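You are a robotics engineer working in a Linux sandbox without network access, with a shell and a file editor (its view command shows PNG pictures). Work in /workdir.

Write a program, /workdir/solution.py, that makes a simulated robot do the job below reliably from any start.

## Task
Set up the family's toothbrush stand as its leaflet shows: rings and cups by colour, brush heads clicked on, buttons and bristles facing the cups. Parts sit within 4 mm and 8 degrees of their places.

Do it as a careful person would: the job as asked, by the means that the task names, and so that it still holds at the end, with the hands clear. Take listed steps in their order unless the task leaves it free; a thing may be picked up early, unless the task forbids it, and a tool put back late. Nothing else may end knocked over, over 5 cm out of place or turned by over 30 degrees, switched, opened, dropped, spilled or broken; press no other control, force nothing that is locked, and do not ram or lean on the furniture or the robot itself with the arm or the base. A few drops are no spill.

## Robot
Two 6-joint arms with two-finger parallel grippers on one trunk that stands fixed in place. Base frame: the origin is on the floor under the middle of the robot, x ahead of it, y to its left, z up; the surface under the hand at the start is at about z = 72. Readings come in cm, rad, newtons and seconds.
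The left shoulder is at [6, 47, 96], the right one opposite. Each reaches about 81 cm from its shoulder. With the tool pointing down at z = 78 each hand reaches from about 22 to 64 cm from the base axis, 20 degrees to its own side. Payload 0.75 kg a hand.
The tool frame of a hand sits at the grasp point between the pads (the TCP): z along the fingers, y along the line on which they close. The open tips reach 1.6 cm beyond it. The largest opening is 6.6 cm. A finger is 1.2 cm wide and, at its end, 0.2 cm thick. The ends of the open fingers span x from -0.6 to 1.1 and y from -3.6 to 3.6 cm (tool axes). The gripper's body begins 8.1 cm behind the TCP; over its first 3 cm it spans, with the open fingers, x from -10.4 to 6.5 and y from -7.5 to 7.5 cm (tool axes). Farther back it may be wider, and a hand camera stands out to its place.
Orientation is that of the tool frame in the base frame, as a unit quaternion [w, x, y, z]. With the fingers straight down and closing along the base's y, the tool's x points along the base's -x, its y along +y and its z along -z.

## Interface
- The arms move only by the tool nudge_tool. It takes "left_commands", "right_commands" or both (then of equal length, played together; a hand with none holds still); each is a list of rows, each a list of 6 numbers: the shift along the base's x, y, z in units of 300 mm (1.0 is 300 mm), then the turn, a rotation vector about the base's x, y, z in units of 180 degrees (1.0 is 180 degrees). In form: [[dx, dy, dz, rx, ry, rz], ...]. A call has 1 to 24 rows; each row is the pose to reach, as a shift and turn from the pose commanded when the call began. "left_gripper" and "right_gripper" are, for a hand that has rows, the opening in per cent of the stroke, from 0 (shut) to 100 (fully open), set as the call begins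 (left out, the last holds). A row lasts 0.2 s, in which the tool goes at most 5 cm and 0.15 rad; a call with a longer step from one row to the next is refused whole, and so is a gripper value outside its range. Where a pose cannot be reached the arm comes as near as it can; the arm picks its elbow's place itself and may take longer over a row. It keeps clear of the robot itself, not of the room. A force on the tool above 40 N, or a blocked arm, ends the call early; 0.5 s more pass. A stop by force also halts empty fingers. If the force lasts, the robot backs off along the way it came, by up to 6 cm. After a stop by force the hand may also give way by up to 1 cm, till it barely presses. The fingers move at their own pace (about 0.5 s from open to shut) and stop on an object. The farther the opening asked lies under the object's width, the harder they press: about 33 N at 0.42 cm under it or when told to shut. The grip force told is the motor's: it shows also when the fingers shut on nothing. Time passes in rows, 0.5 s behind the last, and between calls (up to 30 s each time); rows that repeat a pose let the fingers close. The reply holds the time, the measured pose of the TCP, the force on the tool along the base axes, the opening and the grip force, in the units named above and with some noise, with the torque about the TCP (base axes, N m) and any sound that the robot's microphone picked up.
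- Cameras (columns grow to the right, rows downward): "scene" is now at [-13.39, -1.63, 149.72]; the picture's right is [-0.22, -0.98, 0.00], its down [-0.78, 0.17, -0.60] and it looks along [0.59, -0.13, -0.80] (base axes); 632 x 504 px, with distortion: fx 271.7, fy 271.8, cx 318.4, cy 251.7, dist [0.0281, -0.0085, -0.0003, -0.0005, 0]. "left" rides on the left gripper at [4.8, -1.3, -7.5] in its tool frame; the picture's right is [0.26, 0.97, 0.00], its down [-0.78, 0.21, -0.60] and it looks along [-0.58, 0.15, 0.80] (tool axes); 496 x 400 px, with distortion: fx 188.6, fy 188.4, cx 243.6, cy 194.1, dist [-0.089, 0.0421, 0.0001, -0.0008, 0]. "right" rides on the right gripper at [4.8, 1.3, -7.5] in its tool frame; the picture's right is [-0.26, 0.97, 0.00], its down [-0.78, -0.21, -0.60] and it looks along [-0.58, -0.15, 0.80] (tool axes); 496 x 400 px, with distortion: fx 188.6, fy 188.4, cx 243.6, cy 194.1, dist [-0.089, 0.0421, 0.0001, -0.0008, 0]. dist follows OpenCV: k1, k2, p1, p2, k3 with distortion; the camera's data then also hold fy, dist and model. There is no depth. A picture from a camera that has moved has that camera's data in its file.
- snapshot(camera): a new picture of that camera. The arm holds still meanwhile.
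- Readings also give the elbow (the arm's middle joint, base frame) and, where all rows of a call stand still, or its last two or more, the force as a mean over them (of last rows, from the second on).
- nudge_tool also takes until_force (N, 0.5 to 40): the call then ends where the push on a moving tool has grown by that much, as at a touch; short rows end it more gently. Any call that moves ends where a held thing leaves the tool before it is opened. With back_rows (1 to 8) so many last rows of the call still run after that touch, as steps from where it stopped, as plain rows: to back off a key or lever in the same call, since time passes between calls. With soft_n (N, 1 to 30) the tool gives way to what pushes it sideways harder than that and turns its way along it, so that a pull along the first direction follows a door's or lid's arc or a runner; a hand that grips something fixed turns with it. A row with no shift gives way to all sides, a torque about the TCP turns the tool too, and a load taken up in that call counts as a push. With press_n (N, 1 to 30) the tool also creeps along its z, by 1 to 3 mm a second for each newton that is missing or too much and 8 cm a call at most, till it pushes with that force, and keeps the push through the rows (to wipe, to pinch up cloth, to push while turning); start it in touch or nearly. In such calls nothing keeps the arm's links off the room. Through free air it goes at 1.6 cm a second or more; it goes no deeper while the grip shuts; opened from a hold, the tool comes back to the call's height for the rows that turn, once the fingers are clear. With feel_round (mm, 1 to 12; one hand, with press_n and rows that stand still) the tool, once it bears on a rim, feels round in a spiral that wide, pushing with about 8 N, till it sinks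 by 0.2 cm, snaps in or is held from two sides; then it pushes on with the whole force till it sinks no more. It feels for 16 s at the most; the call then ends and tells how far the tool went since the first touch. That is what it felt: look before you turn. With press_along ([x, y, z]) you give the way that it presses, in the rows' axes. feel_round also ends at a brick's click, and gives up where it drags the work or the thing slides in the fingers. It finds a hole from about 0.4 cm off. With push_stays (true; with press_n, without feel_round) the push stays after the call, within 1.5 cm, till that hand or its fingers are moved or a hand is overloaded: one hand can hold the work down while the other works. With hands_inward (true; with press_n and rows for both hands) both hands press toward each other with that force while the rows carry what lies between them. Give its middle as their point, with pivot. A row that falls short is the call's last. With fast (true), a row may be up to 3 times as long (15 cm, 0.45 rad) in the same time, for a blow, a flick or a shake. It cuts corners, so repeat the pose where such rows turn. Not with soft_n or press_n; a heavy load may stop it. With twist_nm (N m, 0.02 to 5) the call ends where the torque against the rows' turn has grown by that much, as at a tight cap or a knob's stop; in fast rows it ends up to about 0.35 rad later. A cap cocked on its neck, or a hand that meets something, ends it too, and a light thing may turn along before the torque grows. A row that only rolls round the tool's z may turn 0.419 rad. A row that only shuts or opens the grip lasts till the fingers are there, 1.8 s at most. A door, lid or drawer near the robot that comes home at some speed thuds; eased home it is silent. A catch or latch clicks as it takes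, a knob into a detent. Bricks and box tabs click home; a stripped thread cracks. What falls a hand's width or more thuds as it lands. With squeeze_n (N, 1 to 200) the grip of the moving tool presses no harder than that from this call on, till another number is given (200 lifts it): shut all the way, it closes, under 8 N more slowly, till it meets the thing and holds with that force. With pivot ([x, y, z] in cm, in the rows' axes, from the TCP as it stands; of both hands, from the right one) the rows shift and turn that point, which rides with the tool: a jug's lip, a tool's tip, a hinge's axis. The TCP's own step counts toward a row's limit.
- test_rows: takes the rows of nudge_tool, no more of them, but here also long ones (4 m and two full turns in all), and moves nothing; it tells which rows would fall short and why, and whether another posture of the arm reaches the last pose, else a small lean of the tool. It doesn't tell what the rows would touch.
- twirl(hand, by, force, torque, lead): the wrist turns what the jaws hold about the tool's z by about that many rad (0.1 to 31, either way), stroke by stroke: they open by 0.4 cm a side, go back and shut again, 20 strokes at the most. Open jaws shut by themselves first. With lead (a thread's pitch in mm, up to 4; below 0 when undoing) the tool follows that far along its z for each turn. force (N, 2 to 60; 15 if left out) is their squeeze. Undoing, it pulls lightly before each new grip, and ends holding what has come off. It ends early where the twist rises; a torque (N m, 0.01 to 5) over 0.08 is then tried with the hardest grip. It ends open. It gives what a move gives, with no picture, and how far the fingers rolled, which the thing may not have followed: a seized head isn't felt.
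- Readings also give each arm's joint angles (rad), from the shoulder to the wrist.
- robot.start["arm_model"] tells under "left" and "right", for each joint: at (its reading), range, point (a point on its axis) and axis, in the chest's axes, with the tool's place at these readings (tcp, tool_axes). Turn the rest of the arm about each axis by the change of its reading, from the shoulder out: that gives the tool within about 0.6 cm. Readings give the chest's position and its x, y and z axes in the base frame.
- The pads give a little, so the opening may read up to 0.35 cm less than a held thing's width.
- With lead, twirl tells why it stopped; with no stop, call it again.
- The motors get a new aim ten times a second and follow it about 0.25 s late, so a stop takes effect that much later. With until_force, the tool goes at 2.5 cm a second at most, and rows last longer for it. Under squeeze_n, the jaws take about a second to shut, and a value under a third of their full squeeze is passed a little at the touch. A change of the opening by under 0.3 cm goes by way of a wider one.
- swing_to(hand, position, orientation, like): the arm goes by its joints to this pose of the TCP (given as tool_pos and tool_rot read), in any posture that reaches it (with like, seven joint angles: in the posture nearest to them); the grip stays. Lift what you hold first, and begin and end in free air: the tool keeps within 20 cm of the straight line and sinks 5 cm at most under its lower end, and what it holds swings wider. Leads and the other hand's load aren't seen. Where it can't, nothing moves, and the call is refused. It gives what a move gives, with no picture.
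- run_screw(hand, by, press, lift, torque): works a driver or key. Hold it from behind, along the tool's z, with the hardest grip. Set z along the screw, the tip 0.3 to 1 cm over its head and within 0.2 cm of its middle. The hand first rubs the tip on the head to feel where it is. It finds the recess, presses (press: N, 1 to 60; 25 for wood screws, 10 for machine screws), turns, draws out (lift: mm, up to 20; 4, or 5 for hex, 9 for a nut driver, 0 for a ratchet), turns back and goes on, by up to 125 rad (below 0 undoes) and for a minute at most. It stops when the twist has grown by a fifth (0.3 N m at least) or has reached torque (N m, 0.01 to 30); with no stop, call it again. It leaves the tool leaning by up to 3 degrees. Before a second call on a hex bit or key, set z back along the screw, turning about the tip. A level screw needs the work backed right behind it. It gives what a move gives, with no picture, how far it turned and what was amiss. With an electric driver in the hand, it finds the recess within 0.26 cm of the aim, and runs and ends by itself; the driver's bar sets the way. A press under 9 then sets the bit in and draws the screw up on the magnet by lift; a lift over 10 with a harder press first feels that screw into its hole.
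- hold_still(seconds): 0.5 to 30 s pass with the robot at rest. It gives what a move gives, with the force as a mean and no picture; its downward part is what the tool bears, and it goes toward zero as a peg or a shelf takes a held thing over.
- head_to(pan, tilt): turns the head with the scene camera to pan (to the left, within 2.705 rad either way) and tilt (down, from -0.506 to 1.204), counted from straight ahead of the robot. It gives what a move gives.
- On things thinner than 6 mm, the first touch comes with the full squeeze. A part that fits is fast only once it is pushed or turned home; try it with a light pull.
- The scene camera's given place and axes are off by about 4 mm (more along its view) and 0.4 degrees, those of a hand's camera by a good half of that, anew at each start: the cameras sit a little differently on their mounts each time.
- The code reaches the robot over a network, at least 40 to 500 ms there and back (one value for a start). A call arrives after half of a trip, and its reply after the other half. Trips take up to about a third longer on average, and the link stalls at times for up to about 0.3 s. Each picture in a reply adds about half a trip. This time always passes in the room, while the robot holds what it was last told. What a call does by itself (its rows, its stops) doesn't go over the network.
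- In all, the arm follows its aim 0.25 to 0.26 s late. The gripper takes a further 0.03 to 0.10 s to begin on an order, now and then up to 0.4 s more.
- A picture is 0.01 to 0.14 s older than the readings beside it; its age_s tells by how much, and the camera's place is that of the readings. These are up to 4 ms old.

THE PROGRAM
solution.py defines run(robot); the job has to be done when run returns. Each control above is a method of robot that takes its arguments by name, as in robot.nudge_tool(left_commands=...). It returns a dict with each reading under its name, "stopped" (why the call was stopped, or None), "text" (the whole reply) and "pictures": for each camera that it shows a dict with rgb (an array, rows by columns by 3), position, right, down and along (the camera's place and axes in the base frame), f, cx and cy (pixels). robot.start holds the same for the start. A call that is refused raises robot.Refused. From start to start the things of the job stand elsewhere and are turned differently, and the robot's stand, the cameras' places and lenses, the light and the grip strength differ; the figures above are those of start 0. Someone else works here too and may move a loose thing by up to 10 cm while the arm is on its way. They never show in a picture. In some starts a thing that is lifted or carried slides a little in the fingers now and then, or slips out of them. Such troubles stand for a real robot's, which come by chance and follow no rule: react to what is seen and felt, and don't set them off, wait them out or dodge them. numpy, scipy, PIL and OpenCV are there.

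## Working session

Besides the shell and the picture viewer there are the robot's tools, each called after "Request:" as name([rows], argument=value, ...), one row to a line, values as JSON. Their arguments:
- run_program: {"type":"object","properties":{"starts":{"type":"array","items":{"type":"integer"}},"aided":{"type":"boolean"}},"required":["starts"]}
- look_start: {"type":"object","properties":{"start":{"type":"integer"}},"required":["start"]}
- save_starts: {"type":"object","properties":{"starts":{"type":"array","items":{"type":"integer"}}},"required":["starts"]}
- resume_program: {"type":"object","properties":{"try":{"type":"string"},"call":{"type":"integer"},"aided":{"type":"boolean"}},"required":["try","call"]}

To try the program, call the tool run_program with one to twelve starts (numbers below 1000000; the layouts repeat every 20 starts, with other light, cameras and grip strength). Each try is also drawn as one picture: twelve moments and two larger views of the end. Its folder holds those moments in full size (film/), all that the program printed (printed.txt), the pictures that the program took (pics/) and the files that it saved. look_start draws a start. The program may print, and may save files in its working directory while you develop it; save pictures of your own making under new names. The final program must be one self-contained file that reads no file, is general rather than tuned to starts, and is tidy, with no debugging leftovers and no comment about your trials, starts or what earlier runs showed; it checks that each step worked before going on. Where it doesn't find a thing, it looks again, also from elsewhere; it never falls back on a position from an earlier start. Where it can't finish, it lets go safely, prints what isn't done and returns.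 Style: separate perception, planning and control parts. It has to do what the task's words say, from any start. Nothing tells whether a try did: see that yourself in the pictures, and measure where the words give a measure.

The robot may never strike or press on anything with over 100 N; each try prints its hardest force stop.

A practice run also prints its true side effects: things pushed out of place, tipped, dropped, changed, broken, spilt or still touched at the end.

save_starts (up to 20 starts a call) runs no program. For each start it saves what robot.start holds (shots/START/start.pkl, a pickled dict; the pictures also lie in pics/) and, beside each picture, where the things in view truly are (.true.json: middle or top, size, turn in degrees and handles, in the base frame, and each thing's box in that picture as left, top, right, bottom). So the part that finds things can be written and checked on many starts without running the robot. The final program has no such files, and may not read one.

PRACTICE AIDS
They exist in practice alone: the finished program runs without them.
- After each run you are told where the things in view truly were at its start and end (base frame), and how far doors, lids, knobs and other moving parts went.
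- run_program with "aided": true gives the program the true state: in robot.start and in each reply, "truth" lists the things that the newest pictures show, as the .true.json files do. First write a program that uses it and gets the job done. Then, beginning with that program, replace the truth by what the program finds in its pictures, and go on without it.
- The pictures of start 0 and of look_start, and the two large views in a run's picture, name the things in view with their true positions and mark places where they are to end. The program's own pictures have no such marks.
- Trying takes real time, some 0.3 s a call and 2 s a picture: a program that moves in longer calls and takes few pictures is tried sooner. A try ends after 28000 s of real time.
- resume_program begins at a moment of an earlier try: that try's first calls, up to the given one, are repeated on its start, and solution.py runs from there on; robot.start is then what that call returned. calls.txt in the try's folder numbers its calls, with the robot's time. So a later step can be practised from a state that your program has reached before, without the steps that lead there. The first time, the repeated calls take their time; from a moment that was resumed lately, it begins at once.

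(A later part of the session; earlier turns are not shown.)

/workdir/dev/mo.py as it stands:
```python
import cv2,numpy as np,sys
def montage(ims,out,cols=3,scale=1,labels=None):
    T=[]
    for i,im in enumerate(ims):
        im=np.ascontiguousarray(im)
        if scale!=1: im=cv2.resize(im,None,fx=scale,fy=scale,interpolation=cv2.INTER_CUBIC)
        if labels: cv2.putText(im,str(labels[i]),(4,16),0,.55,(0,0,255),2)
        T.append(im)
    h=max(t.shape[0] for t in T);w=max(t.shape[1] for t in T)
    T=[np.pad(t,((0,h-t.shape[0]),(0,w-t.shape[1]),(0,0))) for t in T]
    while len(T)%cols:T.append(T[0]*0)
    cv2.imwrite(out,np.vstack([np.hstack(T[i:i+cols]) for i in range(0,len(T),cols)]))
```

```bash
cd /workdir; cat src/d_fit.py src/e_find.py
```

```text
# ======================================================================================
# Perception: fitting a shape's edges to pictures
# ======================================================================================

def freedom(shift, turn, axes=np.eye(3)):
    """The expected shifts and turns along and about three axes, as columns of six numbers."""
    columns = np.kron(np.eye(2), axes) * np.r_[np.broadcast_to(shift, 3), np.broadcast_to(turn, 3)]
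    return columns[:, np.abs(columns).sum(axis=0) > 0]


class Traces:
    """The picture edges found across each edge point of a shape, in one view."""

    STEP = 0.5

    def __init__(self, view, shape, pose, pivot, columns, reach, screens):
        points, tangents = shape.edges(apply(inverse(pose), view.position))
        points, tangents = apply(pose, points), tangents @ pose[:3, :3].T
        seen = view.sees(points, screens)
        points, tangents = points[seen], tangents[seen]
        self.view, self.count, self.pixels = view, len(points), view.project(points)
        if self.count < 6:
            return
        along = unit(view.project(points + 0.01 * tangents) - self.pixels)
        self.normals = along[:, ::-1] * [1, -1]
        slope = np.stack([((view.project(points + 0.01 * axis) - self.pixels) * self.normals).sum(axis=1) / 0.01
                          for axis in np.eye(3)], -1)
        spoke = points - pose[:3, 3]
        spoke -= 0.9 * np.outer(spoke @ pose[:3, 2] - getattr(shape, "height", 0) / 2, pose[:3, 2])
        outward = np.sign((slope * spoke).sum(axis=1))
        self.rows = np.c_[slope, np.cross(points - pivot, slope)] @ columns
        self.nuisance = np.c_[slope * view.doubt, outward * 0.2]
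        reach = np.clip(reach * np.median(np.linalg.norm(self.rows, axis=1)), 2, 40)
        self.offsets = np.arange(-int(reach / self.STEP) - 1, int(reach / self.STEP) + 2) * self.STEP
        spots = self.pixels[:, None] + self.normals[:, None] * self.offsets[:, None]
        gx, gy = (sample(g, spots, cv2.INTER_CUBIC) for g in view.gradients)
        across = np.linalg.norm(gx * self.normals[:, :1, None] + gy * self.normals[:, 1:, None], axis=2)
        slant = np.linalg.norm(gx * along[:, :1, None] + gy * along[:, 1:, None], axis=2)
        left, mid, right = across[:, :-2], across[:, 1:-1], across[:, 2:]
        peak = (mid >= left) & (mid > right) & view.shows(spots[:, 1:-1])
        clean = np.maximum(mid - 1.2 * slant[:, 1:-1] - 1.5, 0) * peak
        self.strength = clean / (clean + 5)
        self.places = self.offsets[1:-1] + self.STEP * (right - left) / np.maximum(2 * (2 * mid - left - right), 1e-6) * peak

    def table(self, width):
        """For each point and each offset, how well a picture edge lies there."""
        table = self.strength.copy()
        for k in range(1, min(int(2.5 * width / self.STEP) + 1, table.shape[1])):
            fall = np.exp(-0.5 * (k * self.STEP / width) ** 2)
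            table[:, k:] = np.maximum(table[:, k:], self.strength[:, :-k] * fall)
            table[:, :-k] = np.maximum(table[:, :-k], self.strength[:, k:] * fall)
        return np.pad(table, ((0, 0), (1, 1)))

    def score(self, table, trials):
        index = np.clip(np.rint((trials @ self.rows.T - self.offsets[0]) / self.STEP), 0, table.shape[1] - 1)
        return table[np.arange(self.count), index.astype(int)].sum(axis=1)

    def nearest(self, expected, width):
        """The edge that best answers each point: its offset and its weight."""
        merit = self.strength * np.exp(-0.5 * ((self.places - expected[:, None]) / width) ** 2)
        best = (np.arange(self.count), merit.argmax(axis=1))
        return self.places[best], merit[best]


class Fit:
    """Moves a shape, within its freedom, till its edges lie on those in the views."""

    def __init__(self, shape, pose, views, columns, pivot=None, screens=(), search=True):
        self.pose, self.support, self.count, self.slips = pose, 0.0, 0, {}
        self.covariance = columns @ columns.T
        pivot = apply(pose, shape.middle) if pivot is None else np.asarray(pivot)
        value = np.zeros(columns.shape[1])
        for reach in ((2.5, 0.6) if search else ()) + (0, 0, 0):
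            traces = [Traces(v, shape, self.pose, pivot + columns[:3] @ value, columns, reach, screens) for v in views]
            self.traces = [t for t in traces if t.count >= 6]
            if not self.traces:
                self.pose, self.support, self.count, self.slips = pose, 0.0, 0, {}
                return
            value = value + (self.search(value, reach / 2.5) if reach else self.settle(value))
            move = columns @ value
            self.pose = make_pose(pivot + move[:3], rotation(move[3:])) @ make_pose(-pivot) @ pose
        self.covariance = columns @ np.linalg.inv(self.hessian) @ columns.T

    @property
    def spread(self):
        return np.sqrt(np.linalg.eigvalsh(self.covariance[:3, :3])[-1])

    def aligned(self, view):
        """The view, shifted so that the shape lies just where the view shows it."""
        return view.moved(-self.slips[view], 0.02) if view in self.slips else view

    def search(self, value, size):
        """Random trials round the best few so far, in ever closer rounds."""
        chance = np.random.default_rng(0)
        best = np.zeros((1, len(value)))
        scale = np.median(np.concatenate([np.linalg.norm(t.rows, axis=1) for t in self.traces]))
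        sway = np.sqrt(np.mean(np.vstack([t.rows for t in self.traces]) ** 2, axis=0))
        for share in (1.2, 0.4, 0.2, 0.1, 0.05):
            width = float(np.clip(0.2 * share * size * scale, 0.6, 2.0))
            steps = np.minimum(size, share * size * scale / np.maximum(sway, 1e-6)) if share < 1 else share * size
            trials = np.repeat(best, 500 // len(best) * (3 if share > 1 else 1), axis=0)
            trials = np.vstack([best, trials + chance.normal(size=trials.shape) * steps])
            merit = sum(t.score(t.table(width), trials) for t in self.traces) / sum(t.count for t in self.traces)
            merit -= 0.008 * ((trials + value) ** 2).sum(axis=1)
            best = trials[np.argsort(-merit)[:12]]
        return best[0]

    def settle(self, value):
        """Weighted least squares; each view may be off as a whole by its doubt."""
        step, slips = np.zeros(len(value)), [np.zeros(4) for _ in self.traces]
        for width in (1.3, 0.9, 0.7):
            hessian, gradient, parts, self.merits = np.eye(len(value)), -value.copy(), [], []
            for trace, slip in zip(self.traces, slips):
                place, weight = trace.nearest(trace.rows @ step + trace.nuisance @ slip, width)
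                self.merits.append(weight)
                weight = weight / 0.6 ** 2
                own = np.linalg.inv(np.eye(4) + trace.nuisance.T @ (trace.nuisance * weight[:, None]))
                shared = trace.rows.T @ (trace.nuisance * weight[:, None])
                pull = trace.nuisance.T @ (place * weight)
                hessian += trace.rows.T @ (trace.rows * weight[:, None]) - shared @ own @ shared.T
                gradient += trace.rows.T @ (place * weight) - shared @ own @ pull
                parts.append((own, shared, pull))
            step = np.linalg.solve(hessian, gradient)
            slips = [own @ (pull - shared.T @ step) for own, shared, pull in parts]
        self.hessian, self.count = hessian, sum(t.count for t in self.traces)
        self.support = float(np.concatenate(self.merits).mean())
        self.slips = {t.view: slip[:3] * t.view.doubt for t, slip in zip(self.traces, slips)}
        return step


def turn_to_mark(shape, pose, views, screens=(), reach=np.pi):
    """Turns a pose about its axis till the shape's mark lies as in the views; also gives how well it does."""
    mark, back, patches = shape.mark, inverse(pose), []
    across, upward = (np.arange(-half, half + 0.01, 0.08) for half in mark.window[:2])
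    for view in views:
        eye = apply(back, view.position)
        side = unit(np.cross(UP, eye - mark.middle))
        rise = np.cross(unit(eye - mark.middle), side)
        points = mark.middle + across[:, None] * side + upward[:, None, None] * rise
        points = points + np.cross(side, UP) * mark.window[2]
        seen = view.sees(apply(pose, points).reshape(-1, 3), screens).reshape(points.shape[:2])
        if seen.mean() > 0.5:
            pixel = np.linalg.norm(eye - mark.middle) / view.focal
            tone = np.clip(mark.tone(sample(view.balanced, view.project(apply(pose, points)))), 0, 1)
            patches.append((eye, points, tone, seen / (pixel + 0.05) ** 2, 0.6 * pixel / 0.08))

    def merit(angle):
        turn, shared, own = rotation(UP * angle), 0.0, 1e-9
        for eye, points, tone, weight, blur in patches:
            paint = cv2.GaussianBlur(mark.seen(eye @ turn, points @ turn).astype(np.float32), (0, 0), blur)
            shared, own = shared + (2 * paint * tone * weight).sum(), own + ((paint ** 2 + tone ** 2) * weight).sum()
        return shared / own

    coarse = max(np.arange(-reach, reach + 0.01, rad(10)), key=merit)
    angles = coarse + rad(np.arange(-12, 13, 2))
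    merits = np.array([merit(angle) for angle in angles])
    weights = np.maximum(merits - merits.max() + 0.02, 0)
    return pose @ upright((0, 0, 0), angles @ weights / weights.sum()), merits.max()


# ======================================================================================
# Perception: finding the stand and the parts
# ======================================================================================

def balance_colours(views):
    """Sets each eye's gain so that the tray's grey mat looks the same to all."""
    middle = np.array([(x, y, 72.5) for x in range(32, 52) for y in range(-18, 19)], float)
    for eye in {view.eye for view in views}:
        rgb = np.vstack([sample(v.rgb, v.project(middle[v.sees(middle)])) for v in views if v.eye is eye]).astype(float)
        grey = rgb[(rgb[:, 0] < 1.08 * rgb[:, 2]) & (np.ptp(rgb, axis=1) < 0.25 * rgb[:, 1]) & (rgb[:, 1] > 55)]
        if len(grey) > 50:
            darker = grey[grey[:, 1] < 1.25 * np.percentile(grey[:, 1], 35)]
            eye.gain = np.array([108, 113, 118]) / darker[:, 1].mean() / np.median(darker / darker[:, 1:2], axis=0)


def resting(shape, turn):
    """The pose in which a shape, turned about so, rests on the level z = 0 with its middle over the origin."""
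    across = np.cross(UP, turn[:, 2])
    turns = [rotation(across * pitch) @ turn for pitch in rad(np.arange(-8, 9))]
    turn = min(turns, key=lambda t: t[2] @ shape.middle - (shape.cloud @ t[2]).min())
    return make_pose(np.r_[-turn[:2] @ shape.middle, -(shape.cloud @ turn[2]).min()], turn)


def contrast(within, round_about):
    return within / within.sum() - round_about / round_about.sum()


class Votes:
    """For each cell of a grid over the table, the share of the views that see each tint there."""

    CELL = 0.45

    def __init__(self, views, floor, layers):
        """floor gives the height of the lowest layer at the grid's points."""
        x, y = np.meshgrid(np.arange(18, 82, self.CELL), np.arange(-58, 54, self.CELL), indexing="ij")
        self.base = np.stack([x, y, 0 * x], -1)
        self.base[..., 2] = floor(self.base)
        self.cells = self.base + UP * self.CELL * np.arange(layers)[:, None, None, None]
        counts = np.zeros((len(TINTS),) + self.cells.shape[:3], np.uint8)
        for view in views:
            tints = np.array([view.tints_at(layer) for layer in self.cells])
            for index, count in enumerate(counts):
                count += tints == index
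        self.seen = len(views) - counts[0]
        self.shares = {name: count / (self.seen + np.float32(0.7)) for name, count in zip(TINTS, counts)}

    def match(self, tint, kernel):
        return sum(cv2.filter2D(layer, -1, weights, borderType=cv2.BORDER_CONSTANT)
                   for layer, weights in zip(self.shares[tint], kernel) if weights.any())

    def offsets(self, reach, layers):
        steps = np.arange(-int(reach / self.CELL), int(reach / self.CELL) + 1) * self.CELL
        z, x, y = np.meshgrid(np.arange(layers) * self.CELL, steps, steps, indexing="ij")
        return np.stack([x, y, z], -1)

    def candidates(self, shape, tint, poses, count):
        """The best places for a shape that is of the tint within and of other tints round about."""
        scores = []
        for pose in poses:
            local = apply(inverse(pose), self.offsets(shape.extent + 1.5, len(self.cells)) + UP * self.CELL)
            distance = shape.distance(local)
            within = (distance < 0.02) & (local[..., 2] > shape.plain[0]) & (local[..., 2] < shape.plain[1])
            round_about = (distance > 0.45) & (distance < 1.2)
            if shape is RING and pose[2, 2] > 0.9:
                within &= distance > -0.6
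                round_about[2:] = False
            scores.append(self.match(tint, contrast(within, round_about)))
        best, which = np.max(scores, axis=0), np.argmax(scores, axis=0)
        peaks = np.argwhere(best >= cv2.dilate(best, np.ones((7, 7))))
        peaks = sorted(map(tuple, peaks), key=lambda cell: -best[cell])[:count]
        return [(best[cell], shifted(poses[which[cell]], self.base[cell] - UP * self.CELL)) for cell in peaks]

    def forget(self, part):
        near = np.linalg.norm(self.base[..., :2] - part.middle[:2], axis=-1) < part.shape.extent + 1
        cells = np.zeros(self.seen.shape, bool)
        cells[:, near] = part.distance(self.cells[:, near]) < 0.6
        self.shares[part.colour][cells] = 0

    def clutter(self, world):
        """Points on what else stands about: holders on the tray, cloths beside it and the leaflet behind it."""
        inside, local = world.inside_tray(self.base), apply(inverse(world.stand), self.base)
        holders = (self.shares["wood"][1] > 0.5) & (inside > 1.2) & ~np.isfinite(STAND.top(local, 1.0))
        cloths = (sum(self.shares[tint][2] for tint in COLOURS) > 0.72) & (inside < -1)
        leaflet = (self.shares["pale"][1] > 0.7) & (inside < -2) & (local[..., 0] > 5) & (np.abs(local[..., 1]) < 20)
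        for part in world.known():
            cloths &= part.distance(self.cells[2]) > 2
            leaflet &= part.distance(self.cells[1]) > 1.5
        leaflet = cv2.morphologyEx(leaflet.astype(np.uint8), cv2.MORPH_OPEN, np.ones((1, 9))) > 0
        leaflet &= ~np.roll(leaflet, 1, axis=0)
        lean = UP + 0.2 * world.stand[:3, 0]
        points = np.vstack([self.cells[1][holders], self.cells[5][cloths]] + [self.base[leaflet] + lean * z for z in range(22)])
        return points[np.unique(np.floor(points / 0.9), axis=0, return_index=True)[1]]


def find_stand(world, views):
    """Finds the stand by its rows of coloured labels and socket rims, and then the tray's outline."""
    votes = Votes(views, lambda points: 71.0, 15)
    x, y, _ = np.moveaxis(votes.offsets(3.5, 1)[0], -1, 0)
    label, rim, marks = np.maximum(np.abs(x) - 0.6, np.abs(y) - 2.2), np.abs(np.hypot(x, y) - 1.77) - 0.2, []
    for colour, place in zip(COLOURS, STAND.PLACES):
        for edge, ahead, lift in ((label, STAND.LABELS, 0), (rim, 0, 2)):
            kernel = contrast(edge < 0, (edge > 0.4) & (edge < 1))
            answer = [cv2.filter2D(layer, -1, kernel) for layer in votes.shares[colour][lift:lift + 13]]
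            marks.append((np.array([ahead, place, 0]), np.sqrt(np.maximum(answer, 0))))
    best = (0, None)
    for yaw in rad(np.arange(-36, 37, 2)):
        score = np.mean([np.roll(answer, np.rint(-rotation(UP * yaw) @ spot / votes.CELL).astype(int)[:2], axis=(1, 2))
                         for spot, answer in marks], axis=0)
        cell = np.unravel_index(score.argmax(), score.shape)
        if score[cell] > best[0]:
            best = score[cell], upright(votes.cells[cell] - UP * STAND.DECK, yaw)
    fit = Fit(STAND, best[1], views, freedom(0.3, (0, 0, 0.025))) if best[0] > 0.2 else None
    print("stand", best[0], fit and fit.support)  #DBG
    if not fit or fit.support < 0.3:
        raise Trouble("the stand wasn't found")
    world.stand = fit.pose
    votes = Votes(views, lambda points: world.stand[2, 3] + STAND.TRAY, 1)
    mat = (votes.shares["mat"][0] > 0.3) | np.isfinite(STAND.top(apply(inverse(world.stand), votes.base)))
    mat = cv2.morphologyEx(mat.astype(np.uint8), cv2.MORPH_OPEN, np.ones((5, 5)))
    _, regions, sizes, _ = cv2.connectedComponentsWithStats(mat)
    local = apply(inverse(world.stand), votes.base[regions == 1 + sizes[1:, cv2.CC_STAT_AREA].argmax()])
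    low, high = np.percentile(local, [0.3, 99.7], axis=0)
    world.tray, world.tray_size = world.stand @ make_pose((low + high) / 2), (high - low)[:2] / 2 + 0.9


def best_views(views, pose, shape, screens, count=7):
    points = apply(pose, shape.cloud[::max(1, len(shape.cloud) // 20)])
    worth = [v.sees(points, screens).mean() * v.focal / np.linalg.norm(v.position - points.mean(axis=0)) for v in views]
    return [views[i] for i in np.argsort(worth)[::-1][:count] if worth[i] > 0]


def screens_near(world, pose, *but):
    return [world] + [p for p in world.known(*but) if np.linalg.norm((p.middle - pose[:3, 3])[:2]) < 16]


def locate(world, part, pose, views, doubt=0.3):
    """Fits a part that rests about at pose.  The fit's mark tells how well its front was seen."""
    shape, screens = part.shape, screens_near(world, pose, part)
    views = best_views(views, pose, shape, screens)
    if shape is RING:
        flat = lean_of(pose) < 0.06 and abs(world.inside_tray(pose[:3, 3])) > 1.5
        columns = freedom((doubt, doubt, 0.06 if flat else doubt), np.array([1, 1, 0]) * (0.01 if flat else 0.6 * doubt), pose[:3, :3])
    elif lean_of(pose) < 0.06:
        columns = freedom((doubt, doubt, 0.06), (0.008, 0.008, 0.8 * doubt * (shape is TUBE)))
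    else:
        columns = freedom(doubt, 0.3 * doubt * np.array([1, 1, 2 * (shape is TUBE)]), pose[:3, :3])
    fit = Fit(shape, pose, views, columns, screens=screens)
    fit.mark = 0
    if shape.mark and fit.count:
        turned, fit.mark = turn_to_mark(shape, fit.pose, [fit.aligned(view) for view in views], screens)
        if fit.mark > 0.3:
            fit.pose = turned
    return fit


def locate_held(part, tool, views, screens, doubt=0.35):
    """Fits a part between the fingers, where it may have slid along the pads or swung about their axis."""
    columns = freedom((doubt, 0.08, doubt), (0.012, 0.35 * doubt, 0.012), tool[:3, :3])
    if part.shape is TUBE:
        columns = np.c_[columns, np.r_[0, 0, 0, 0.1 * part.pose[:3, 2]]]
    return Fit(part.shape, part.pose, views, columns, pivot=apply(tool, (0.3, 0, 0.6)), screens=screens)


def locate_goal(world, part, views, screens):
    """Where the part's place is by these views, and the views aligned on what bears it."""
    if part.shape in (RING, HEAD):
        handle = world.seated(HANDLE, part.place)
        others = [s for s in screens if s is not handle]
        fit = Fit(HANDLE, handle.pose, views, freedom(0.25, (0.008, 0.008, 0)), screens=others)
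        goal = world.goal(part.shape, part.place, fit.pose)
    else:
        pivot = world.goal(part.shape, part.place)[:3, 3]
        fit = Fit(STAND, world.stand, views, freedom(0.25, (0, 0, 0.006)), pivot=pivot, screens=screens)
        goal = world.goal(part.shape, part.place, fit.pose)
    print("   goal fit %.2f n %d spread %.2f" % (fit.support, fit.count, fit.spread), (goal - world.goal(part.shape, part.place))[:3, 3].round(2), [s.round(2) for s in fit.slips.values()])  #DBG
    if fit.support < 0.3:
        raise Trouble(f"the place of the {part} isn't seen")
    return goal, [fit.aligned(view) for view in views]


def presence(world, part, view):
    """The share of a part's outline that a view shows in the part's tint; None if the view can't tell."""
    shape = part.shape
    cloud = shape.cloud[(shape.cloud[:, 2] >= shape.plain[0]) & (shape.cloud[:, 2] <= min(shape.plain[1], SHOULDER))]
    points = apply(part.pose, cloud[::max(1, len(cloud) // 60)])
    seen = view.sees(points, [world] + world.known(part))
    if seen.mean() < 0.6 or np.linalg.norm(view.position - part.middle) > view.focal * shape.radius / 1.8:
        return None
    tinted = cv2.dilate((view.tints == TINTS.index(part.colour)).astype(np.uint8), np.ones((3, 3)))
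    return sample(tinted, view.project(points[seen]), cv2.INTER_NEAREST).mean()


def gone(world, views):
    """The loose parts that these views should show and don't."""
    shares = {part: [share for view in views if (share := presence(world, part, view)) is not None]
              for part in world.known() if not part.seated}
    print("   presence", " ".join("%s%s:%s" % (p.shape.kind[:2], p.colour[0].upper() * (p.colour != "pale"), "/".join("%.0f" % (x * 10) for x in s)) for p, s in shares.items() if s and min(s) < 0.6))  #DBG
    return [part for part, seen in shares.items() if seen and max(seen) < 0.25]


def review(world, views):
    """Finds each loose part anew where it was, or else forgets it."""
    for part in world.known():
        if not part.seated:
            fit = locate(world, part, part.pose, views)
            part.pose = fit.pose if fit.support + 0.2 * fit.mark > 0.42 else None


def find_parts(world, views):
    """Looks for every part whose pose isn't known, standing or else lying, and notes what else is about."""
    votes = Votes(views, lambda points: world.ground(points) + Votes.CELL, 34)
    for part in world.known():
        votes.forget(part)
    for lying, shape in itertools.product((False, True), (CUP, TUBE, HANDLE, HEAD, RING)):
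        if lying:
            poses = [resting(shape, rotation(UP * rad(yaw)) @ rotation([0, np.pi / 2, 0])) for yaw in range(0, 360, 15)]
        else:
            poses = [upright((0, 0, 0), rad(yaw)) for yaw in (range(0, 180, 20) if shape is TUBE else [0])]
        for part in world.parts:
            if part.shape is shape and part.pose is None:
                for score, pose in votes.candidates(shape, part.colour, poses, 10 if lying else 5):
                    fit = locate(world, part, pose, views) if score > 0.15 else None
                    if fit: print("  cand", part, lying, "%.2f sup %.2f mark %.2f n %d" % (score, fit.support, fit.mark, fit.count), fit.pose[:3, 3].round(1))  #DBG
                    if fit and fit.support + 0.2 * fit.mark > 0.45 and all(p.distance(apply(fit.pose, shape.middle)) > 0 for p in world.known()):
                        part.pose = fit.pose
                        votes.forget(part)
                        break
    world.clutter = votes.clutter(world)
```

```bash
cd /workdir; cat src/c_camera.py; cat dev/lib.py dev/dbg.py dev/rec.py
```

```text
# ======================================================================================
# Perception: cameras and their calibration
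# ======================================================================================

TINTS = ("unseen",) + COLOURS + ("orange", "wood", "pale", "mat", "other")


def sample(image, pixels, method=cv2.INTER_LINEAR):
    grid = np.asarray(pixels, np.float32)
    flat = grid.reshape(-1, 2)
    padded = np.zeros((len(flat) // 512 + 1, 512, 2), np.float32)
    padded.reshape(-1, 2)[:len(flat)] = flat
    values = cv2.remap(image, padded, None, method, borderMode=cv2.BORDER_REPLICATE)
    return values.reshape(padded.size // 2, -1)[:len(flat)].reshape(grid.shape[:-1] + image.shape[2:])


def given_pose(picture):
    axes = np.array([picture["right"], picture["down"], picture["along"]], float).T
    return make_pose(picture["position"], Rotation.from_matrix(axes).as_matrix())


class Eye:
    """A camera and the errors of its given pose: its seat and, on an arm, the joints' zeros and the base's place."""

    def __init__(self, picture, model=None, tool=None):
        self.model, self.gain = model, np.ones(3)
        self.mount = inverse(tool) @ given_pose(picture) if model else None
        self.spread = np.repeat([0.15, 0.004, 0.04, 0.04, 0.4] if model else [0.4, 0.007], 3)
        self.correct(np.zeros(len(self.spread)))

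    def correct(self, errors):
        self.errors, self.zeros = errors, errors[6:12]
        self.chain = self.model.moved(errors[12:]) if self.model else None
        self.seat = self.mount @ twist(errors[:6]) if self.model else None


class View:
    """One picture, with its lens model and its corrected pose."""

    def __init__(self, picture, eye, joints=None, opening=None):
        self.rgb = np.ascontiguousarray(picture["rgb"], np.uint8)
        self.eye, self.opening, self.given = eye, opening, given_pose(picture)
        self.focal = picture["f"]
        self.matrix = np.array([[picture["f"], 0, picture["cx"]],
                                [0, picture.get("fy", picture["f"]), picture["cy"]], [0, 0, 1.0]])
        self.distortion = np.array(picture.get("dist", np.zeros(5)), float)
        self.joints = eye.model.refine(self.given @ inverse(eye.mount), joints) if eye.model else None
        self.features, self.screens = None, []
        self.doubt = 0.03 if eye.chain else 0.15
        self.update()

    def update(self):
        eye = self.eye
        if eye.chain:
            self.tool = eye.chain.forward(self.joints + eye.zeros)
            self.pose = self.tool @ eye.seat
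        else:
            self.pose = self.given @ twist(eye.errors)
        self.position = self.pose[:3, 3]

    def moved(self, shift, doubt):
        view = copy.copy(self)
        view.pose, view.position, view.doubt = shifted(self.pose, shift), self.position + shift, doubt
        return view

    def sensitivity(self):
        """How the camera shifts and turns with each of its eye's errors."""
        seat = np.kron(np.eye(2), self.pose[:3, :3])
        if not self.eye.chain:
            return seat
        return np.hstack([seat, self.eye.chain.jacobian(self.joints + self.eye.zeros, self.position), np.eye(6, 3)])

    def project(self, points):
        """Pixels of points; those behind or far beside the camera land outside the picture."""
        local = (np.asarray(points) - self.position) @ self.pose[:3, :3]
        depth = np.maximum(local[..., 2], 1e-3)
        x, y = np.clip(local[..., 0] / depth, -3, 3), np.clip(local[..., 1] / depth, -3, 3)
        k1, k2, p1, p2, k3 = self.distortion
        r2 = x * x + y * y
        near = np.minimum(r2, 3.5)
        gain = 1 + near * (k1 + near * (k2 + near * k3))
        u = x * gain + 2 * p1 * x * y + p2 * (r2 + 2 * x * x)
        v = y * gain + p1 * (r2 + 2 * y * y) + 2 * p2 * x * y
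        return np.stack([self.matrix[0, 0] * u + self.matrix[0, 2], self.matrix[1, 1] * v + self.matrix[1, 2]], -1)

    def local_rays(self, pixels):
        pixels = np.asarray(pixels, float).reshape(-1, 1, 2)
        flat = cv2.undistortPointsIter(pixels, self.matrix, self.distortion, None, None, (3, 25, 1e-8))
        return unit(np.c_[flat.reshape(-1, 2), np.ones(len(pixels))])

    def rays(self, pixels):
        return self.local_rays(pixels) @ self.pose[:3, :3].T

    def on_level(self, pixels, z):
        rays = self.rays(pixels)
        return self.position + rays * ((z - self.position[2]) / np.minimum(rays[:, 2:], -1e-3))

    def shows(self, pixels):
        """Which pixels lie in the picture and clear of the camera's own fingers."""
        height, width = self.rgb.shape[:2]
        u, v = np.rint(pixels[..., 0]).astype(int), np.rint(pixels[..., 1]).astype(int)
        inside = (u >= 2) & (v >= 2) & (u < width - 2) & (v < height - 2)
        return inside & ~self.blocked[np.clip(v, 0, height - 1), np.clip(u, 0, width - 1)]

    def sees(self, points, screens=()):
        seen = self.shows(self.project(points))
        for screen in self.screens + list(screens):
            if seen.any():
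                seen[seen] = ~screen.hides(points[seen], self.position)
        return seen

    @cached_property
    def balanced(self):
        return self.rgb * self.eye.gain.astype(np.float32)

    @cached_property
    def tints(self):
        """For each pixel, its index in TINTS."""
        smooth = cv2.GaussianBlur(self.balanced, (0, 0), 0.6)
        hue, saturation, value = cv2.split(cv2.cvtColor(smooth / 255, cv2.COLOR_RGB2HSV))
        warm = smooth[..., 0] > 0.95 * smooth[..., 2]
        rules = {"unseen": self.blocked | (value < 0.13),
                 "blue": (hue > 195) & (hue < 240) & (saturation > 0.26),
                 "pink": ((hue > 305) | (hue < 10)) & (saturation > 0.2),
                 "green": (hue > 90) & (hue < 170) & (saturation > 0.22),
                 "yellow": (hue < 68) & ((hue > 39) & (saturation > 0.4) | (hue > 34) & (saturation > 0.72)),
                 "orange": (hue < 32) & (saturation > 0.62),
                 "wood": (hue > 18) & (hue < 50) & (saturation > np.where(value > 0.72, 0.17, 0.27)),
                 "pale": (saturation < 0.27) & (value > 0.36) & (warm | (value > 0.66)),
                 "mat": (saturation < 0.18) & (value > 0.28) & ~warm,
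                 "other": np.ones_like(warm)}
        tints = np.select([rules[name] for name in TINTS], range(len(TINTS))).astype(np.uint8)
        tints[[0, -1]] = tints[:, [0, -1]] = 0
        return tints

    def tints_at(self, points):
        return sample(self.tints, self.project(points), cv2.INTER_NEAREST)

    @cached_property
    def blocked(self):
        mask = np.zeros(self.rgb.shape[:2], np.uint8)
        if self.eye.chain:
            for corners in Hand.fingers(self.opening):
                wires = [np.linspace(a, b, 8) for a, b in itertools.combinations(corners, 2)]
                local = apply(inverse(self.eye.seat), np.vstack(wires))
                local = local[local[:, 2] > 0.3 * np.linalg.norm(local, axis=1)]
                if len(local) > 2:
                    hull = cv2.convexHull((local[:, :2] / local[:, 2:]).astype(np.float32))[:, 0]
                    rim = np.linspace(hull, np.roll(hull, -1, axis=0), 6, axis=1).reshape(-1, 2)
                    pixels = self.project(apply(self.pose, np.c_[rim, np.ones(len(rim))]))
                    cv2.fillPoly(mask, [np.rint(pixels).astype(np.int32)], 1)
        return cv2.dilate(mask, np.ones((5, 5))) > 0

    @cached_property
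    def gradients(self):
        smooth = cv2.GaussianBlur(self.rgb.astype(np.float32), (0, 0), 0.5)
        return [cv2.Scharr(smooth, cv2.CV_32F, dx, 1 - dx, scale=1 / 32) for dx in (1, 0)]


class Calibration:
    """Finds the eyes' errors from features that several pictures share."""

    def __init__(self, eyes):
        self.eyes = list(eyes)
        self.views, self.pairs = [], []
        self.sift = cv2.SIFT_create(nfeatures=900, contrastThreshold=0.012)

    def add(self, view, partners=None):
        gray = cv2.cvtColor(view.rgb, cv2.COLOR_RGB2GRAY)
        mask = cv2.erode((~view.blocked).astype(np.uint8), np.ones((9, 9))) if view.eye.chain else None
        keys, words = self.sift.detectAndCompute(gray, mask)
        if words is None or len(keys) < 10:
            return
        rays = view.local_rays(np.array([k.pt for k in keys]) - 0.25)
        noise = np.maximum(1.0, np.array([k.size for k in keys]) / 4) * 0.3 / view.focal * np.sqrt(rays[:, 2] ** 3)
        view.features = rays, np.sqrt(words / words.sum(axis=1, keepdims=True)), noise
        alike = sorted(self.views, key=lambda v: -v.pose[:3, 2] @ view.pose[:3, 2]
                       + np.linalg.norm(v.position - view.position) / 60)
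        for other in alike[:partners]:
            if np.linalg.norm(other.position - view.position) > 2.5:
                self.match(view, other)
        self.views.append(view)

    def match(self, a, b):
        likeness = a.features[1] @ b.features[1].T
        rows, best = np.arange(len(likeness)), likeness.argmax(axis=1)
        mutual = likeness.argmax(axis=0)[best] == rows
        first = 1.0001 - likeness[rows, best]
        likeness[rows, best] = 0
        good = mutual & (first < 0.6 * (1.0001 - likeness.max(axis=1)))
        i, j = rows[good], best[good]
        if len(i) >= 12:
            self.pairs.append((a, b, a.features[0][i], b.features[0][j], np.hypot(a.features[2][i], b.features[2][j])))

    def solve(self, slack=60.0):
        """Makes matched rays meet; slack is the first tolerance, in units of the features' noise."""
        ends = np.cumsum([len(e.errors) for e in self.eyes])
        part = {e: slice(end - len(e.errors), end) for e, end in zip(self.eyes, ends)}
        prior = np.concatenate([e.spread for e in self.eyes]) ** -2.0
        for step in range(int(np.log(slack) / np.log(1.3)) + 6):
            scale = max(1.5, slack / 1.3 ** step)
            errors = np.concatenate([e.errors for e in self.eyes])
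            hessian, gradient, agreeing = np.diag(prior), prior * errors, dict.fromkeys(self.eyes, 0)
            moves = {v: v.sensitivity() for v in self.views}
            for a, b, rays_a, rays_b, noise in self.pairs:
                ra, rb, base = rays_a @ a.pose[:3, :3].T, rays_b @ b.pose[:3, :3].T, b.position - a.position
                normal_a, normal_b, cross = np.cross(base, ra), np.cross(rb, base), np.cross(ra, rb)
                norm = np.sqrt((normal_a ** 2 + normal_b ** 2).sum(axis=1) / 2 + 0.01 * base @ base) * noise
                miss = cross @ base / norm
                rows = np.zeros((len(miss), len(errors)))
                along = cross - np.outer(cross @ base, base) / (base @ base)
                rows[:, part[a.eye]] += np.c_[-along, np.cross(ra, normal_b)] @ moves[a]
                rows[:, part[b.eye]] += np.c_[along, np.cross(rb, normal_a)] @ moves[b]
                rows /= norm[:, None]
                weight = 0.3 / (1 + (miss / scale) ** 2) ** 2 / max(1.0, scale / 4) ** 2
                hessian += rows.T @ (rows * weight[:, None])
                gradient += rows.T @ (miss * weight)
                for eye in {a.eye, b.eye}:
                    agreeing[eye] += int((np.abs(miss) < 2).sum())
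            errors -= np.linalg.solve(hessian, gradient)
            for eye in self.eyes:
                eye.correct(errors[part[eye]].copy())
            for view in self.views:
                view.update()
        return agreeing
import glob,pickle,sys,time
sys.path.insert(0,'/workdir/dev')
for _f in sorted(glob.glob('/workdir/src/*.py')): exec(compile(open(_f).read(),_f,'exec'))
from mo import montage
DEBUG={}
np.set_printoptions(precision=3,suppress=True,linewidth=170)
def setup(st):
    chest=make_pose(st['chest position'],np.array(st['chest axes']).T)
    chains={s:Chain(st['arm_model'][s],chest) for s in SIDES}
    eyes={s:Eye(st['pictures'][s],chains[s],chains[s].forward(np.array(st['arm_model'][s]['at'])[Chain.JOINTS])) for s in SIDES}
    eyes['scene']=Eye(st['pictures']['scene'])
    return chains,eyes
def old_views(path,eyes=None):
    L=pickle.load(open(path+'/log.pkl','rb'));V=[]
    for k,s,p,R,r in L:
        if k=='start':
            st=r;last=r;off=p
            if eyes is None: chains,eyes=setup(st)
        if k=='go':last=r
        if k=='snap':
            v=View(r['pictures'][s],eyes[s],None if s=='scene' else np.array(last[s+'_joint angles'])[Chain.JOINTS],last.get(s+'_opening'));v.side=s;V.append(v)
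    for s in SIDES:
        W=[v for v in V if v.side==s]
        m=np.percentile([v.rgb.max(2) for v in W],70,axis=0)<85
        for v in W:v.blocked=m
    return st,off,eyes,V
def ortho(v,c,w,h,ppc=60,normal=None):
    """picture resampled on the vertical plane through c facing the camera; returns BGR with cm ticks"""
    c=np.array(c,float);d=v.position-c;d[2]=0;d=unit(d) if normal is None else np.array(normal,float);s=np.cross(UP,d)
    xs=(np.arange(int(w*ppc))-w*ppc/2)/ppc;zs=-(np.arange(int(h*ppc))-h*ppc/2)/ppc
    P=c+xs[None,:,None]*s+zs[:,None,None]*UP
    uv=v.project(P).astype(np.float32);im=cv2.remap(v.rgb[...,::-1].copy(),uv[...,0],uv[...,1],cv2.INTER_CUBIC)
    for z in np.arange(np.ceil((c[2]-h/2)*2),(c[2]+h/2)*2)/2:
        y=int(round((c[2]+h/2-z)*ppc));cv2.line(im,(0,y),(12,y),(0,0,255))
        if z==int(z):cv2.putText(im,'%d'%z,(14,y+4),0,.4,(0,0,255))
    for x in np.arange(-int(w),int(w)+1)/2:
        u=int(round((x+w/2)*ppc));cv2.line(im,(u,im.shape[0]-(16 if x==0 else 8)),(u,im.shape[0]),(0,0,255))
    return im
def plan(v,c,w,h,ppc=30):
    c=np.array(c,float);ys=-(np.arange(int(w*ppc))-w*ppc/2)/ppc;xs=-(np.arange(int(h*ppc))-h*ppc/2)/ppc
    P=c+ys[None,:,None]*np.array([0,1,0])+xs[:,None,None]*np.array([1,0,0])
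    uv=v.project(P).astype(np.float32);im=cv2.remap(v.rgb[...,::-1].copy(),uv[...,0],uv[...,1],cv2.INTER_CUBIC)
    k=1 if w<20 else 2 if w<50 else 5
    for x in np.arange(np.ceil((c[0]-h/2)/k),(c[0]+h/2)/k)*k:
        y=int(round((c[0]+h/2-x)*ppc));cv2.line(im,(0,y),(12,y),(0,0,255));cv2.putText(im,'%d'%x,(14,y+4),0,.4,(0,0,255))
    for x in np.arange(np.ceil((c[1]-w/2)/k),(c[1]+w/2)/k)*k:
        u=int(round((c[1]+w/2-x)*ppc));cv2.line(im,(u,0),(u,10),(0,0,255));cv2.putText(im,'%d'%x,(u-6,22),0,.4,(0,0,255))
    return im
import json
def truth(n):
    f=glob.glob(f'/workdir/shots/{n%20}/pics/*scene*.true.json')[0]
    return json.load(open(f))['things']
def shape_of(name):
    return HANDLE if 'handle' in name else RING if 'ring' in name else CUP if 'cup' in name else TUBE if 'tube' in name else HEAD
def true_pose(t):
    s=shape_of(t['name']);return upright(np.array(t['centre'])-s.middle,rad(t['yaw']-90))
def overlay(v,items,centre=None,half=None,size=300,margin=1.25):
    """items: (shape,pose); crop around the first"""
    pts=[]
    for s,p in items:
        P,_=s.edges(apply(inverse(p),v.position));pts.append(v.project(apply(p,P)))
    if centre is None:
        q=np.clip(pts[0],0,[v.rgb.shape[1],v.rgb.shape[0]]);centre=(q.min(0)+q.max(0))/2;half=max(10,(q.max(0)-q.min(0)).max()/2*margin)
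    k=size/2/half
    M=np.array([[k,0,size/2-k*centre[0]],[0,k,size/2-k*centre[1]]])
    im=cv2.warpAffine(v.rgb[...,::-1].copy(),M,(size,size),flags=cv2.INTER_CUBIC)
    for j,P in enumerate(pts):
        for u in P@M[:,:2].T+M[:,2]:
            if np.abs(u).max()<5000: cv2.circle(im,tuple(np.rint(u*16).astype(int)),12,[(0,0,255),(0,255,0),(255,0,255)][j%3],-1,cv2.LINE_AA,4)
    return im
def plot(series,out,W=1500,H=170):
    ims=[]
    for name,ys in series:
        im=np.full((H,W,3),255,np.uint8);lo=min(y.min() for y in ys);hi=max(y.max() for y in ys)
        for y,c in zip(ys,[(0,0,255),(255,0,0),(0,160,0),(0,0,0)]):
            P=np.c_[np.linspace(5,W-5,len(y)),H-5-(y-lo)/(hi-lo)*(H-10)].astype(np.int32);cv2.polylines(im,[P],False,c,1,cv2.LINE_AA)
            for p in P:cv2.circle(im,tuple(p),2,c,-1)
        cv2.putText(im,'%s %.1f..%.1f'%(name,lo,hi),(5,15),0,.5,(0,0,0));im[-1]=0;ims.append(im)
    cv2.imwrite(out,np.vstack(ims))
def load(path):
    L=pickle.load(open(path+'/log.pkl','rb'))
    for name,args,r in L:
        if isinstance(r,dict):
            for p in r.get('pictures',{}).values():p['rgb']=cv2.imdecode(p['rgb'],1)
    return L
def new_views(path,upto=None):
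    L=load(path);st=L[0][2];chains,eyes=setup(st);V=[];last=st
    for name,args,r in L[1:upto]:
        if not isinstance(r,dict):continue
        if name=='snapshot':
            s=args['camera']
            v=View(r['pictures'][s],eyes[s],None if s=='scene' else np.array(last[s+'_joint angles'])[Chain.JOINTS],last.get(s+'_opening'));v.side=s;V.append(v)
        else:last=r
    return st,eyes,V
def calibrated(path,upto=None):
    L=load(path);st=L[0][2];arms={s:Arm(s,st) for s in SIDES};head=Eye(st['pictures']['scene']);V=[]
    for name,args,r in L[1:upto]:
        if not isinstance(r,dict):continue
        if name=='snapshot':
            s=args['camera'];p=r['pictures'][s]
            v=View(p,head) if s=='scene' else View(p,arms[s].eye,arms[s].reading,arms[s].opening);v.side=s;V.append(v)
        else:
            for a in arms.values():a.read(r)
    import os
    eyes=[arms['left'].eye,arms['right'].eye,head]
    if os.path.exists(path+'/cal.npy'):
        e=np.load(path+'/cal.npy')
        for eye,x in zip(eyes,np.split(e,[15,30])):eye.correct(x)
        for v in V:v.update()
    else:
        c=Calibration(eyes)
        for v in V[:19]:c.add(v)
        c.solve();np.save(path+'/cal.npy',np.concatenate([e.errors for e in eyes]))
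        for v in V:v.update()
    return st,arms,V
def compare(w,n):
    out=[]
    for t in truth(n):
        c=np.array(t['centre']);sh=shape_of(t['name'])
        P=[p for p in w.known() if p.shape is sh and (p.colour=='pale' or p.colour in t['name'])]
        if not P:out.append('%s MISSING'%t['name']);continue
        def mid(p):
            q=p.cloud;return (q.min(0)+q.max(0))/2 if sh is HEAD else p.middle
        p=min(P,key=lambda p:np.linalg.norm(mid(p)-c));e=(mid(p)-c)*10
        yaw=np.degrees(wrap(yaw_of(p.pose)-rad(t['yaw']-90)))
        if sh is TUBE:yaw=(yaw+90)%180-90
        out.append('%s%s(%.0f %.0f %.0f%s%s)'%(sh.kind[:2],p.colour[0].upper() if p.colour!='pale' else '',*e,' y%.0f'%yaw if sh in(HANDLE,HEAD,TUBE) else '',' L%.0f'%np.degrees(lean_of(p.pose)) if lean_of(p.pose)>.05 else ''))
    return ' '.join(out)
def top_map(w,k=6):
    im=np.full((70*k,115*k,3),255,np.uint8);f=lambda P:np.c_[(56-P[:,1])*k,(85-P[:,0])*k].astype(int)
    cv2.polylines(im,[f(apply(w.tray,np.array([[1,1,0],[1,-1,0],[-1,-1,0],[-1,1,0]])*np.r_[w.tray_size,0]))],True,(0,0,0))
    C=w.clutter[np.argsort(w.clutter[:,2])]
    for u,z in zip(f(C),C[:,2]):cv2.circle(im,tuple(u),2,tuple(map(int,cv2.applyColorMap(np.uint8([[np.clip((z-72)*11,0,255)]]),cv2.COLORMAP_JET)[0,0])),-1)
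    for u in f(apply(w.stand,STAND.creases[0])):im[u[1],u[0]]=0
    for p in w.known():
        for u in f(p.cloud):cv2.circle(im,tuple(u),1,dict(blue=(255,0,0),pink=(200,100,255),green=(0,170,0),yellow=(0,200,220),orange=(0,120,255),pale=(120,120,120))[p.colour],-1)
    return im
def replay(path,k=0):
    """log, arms with the calibration of dump k, world of dump k"""
    L=load(path);st=L[0][2];arms={s:Arm(s,st) for s in SIDES};head=Eye(st['pictures']['scene'])
    D=pickle.load(open(path+'/dumps.pkl','rb'));d=D[k]
    for eye,(e,g) in zip([arms['left'].eye,arms['right'].eye,head],d['eyes']):eye.correct(e);eye.gain=g
    w=World();w.stand,w.tray,w.tray_size,w.clutter=d['stand'],d['tray'],d['tray_size'],d['clutter']
    for p,(pose,place,seated) in zip(w.parts,d['parts']):p.pose,p.place,p.seated=pose,place,seated
    for a,b in zip(arms.values(),d['bias']):a.bias=b
    return L,arms,head,w
def at(L,arms,i):
    while not isinstance(L[i][2],dict) or 'left_joint angles' not in L[i][2]: i-=1
    for a in arms.values():a.read(L[i][2])
def view_at(L,arms,head,i):
    s=L[i][1]['camera'];p=L[i][2]['pictures'][s];at(L,arms,i)
    return View(p,head) if s=='scene' else View(p,arms[s].eye,arms[s].reading,arms[s].opening)


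DEBUG = {}
real_print = print


def print(*args):
    with open("log.txt", "a") as file:
        real_print(*args, file=file)


def angles(T):
    return 'h%.0f t%.0f%s' % (np.degrees(np.arctan2(-T[0, 1], T[1, 1])), np.degrees(np.arccos(-T[2, 2])), 'F' if T[2, 0] > .05 else '')


def dump(job, tag):
    import pickle
    w = job.world
    DEBUG.setdefault("dumps", []).append(dict(tag=tag, call=len(DEBUG["recorder"].log), stand=w.stand, tray=w.tray, tray_size=w.tray_size, clutter=w.clutter,
        parts=[(p.pose, p.place, p.seated) for p in w.parts], eyes=[(e.errors, e.gain) for e in [a.eye for a in job.arms] + [job.rig.head]], bias=[a.bias for a in job.arms]))
    pickle.dump(DEBUG["dumps"], open("dumps.pkl", "wb"))


class Recorder:
    def __init__(self, robot):
        self.robot, self.start, self.Refused, self.log = robot, robot.start, robot.Refused, [("start", {}, self.strip(robot.start))]

    def strip(self, reply):
        return {k: ({c: {**p, "rgb": cv2.imencode(".png", p["rgb"], [cv2.IMWRITE_PNG_COMPRESSION, 1])[1]} for c, p in v.items()} if k == "pictures" else v) for k, v in reply.items()}

    def __getattr__(self, name):
        def call(**args):
            try:
                reply = getattr(self.robot, name)(**args)
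            except self.Refused as error:
                self.log.append((name, args, str(error)))
                raise
            self.log.append((name, args, self.strip(reply)))
            return reply
        return call


real_run = run


def run(robot):
    import pickle, traceback
    recorder = Recorder(robot)
    DEBUG["recorder"] = recorder
    try:
        real_run(recorder)
    except Exception:
        print(traceback.format_exc())
    pickle.dump(recorder.log, open("log.pkl", "wb"))
```

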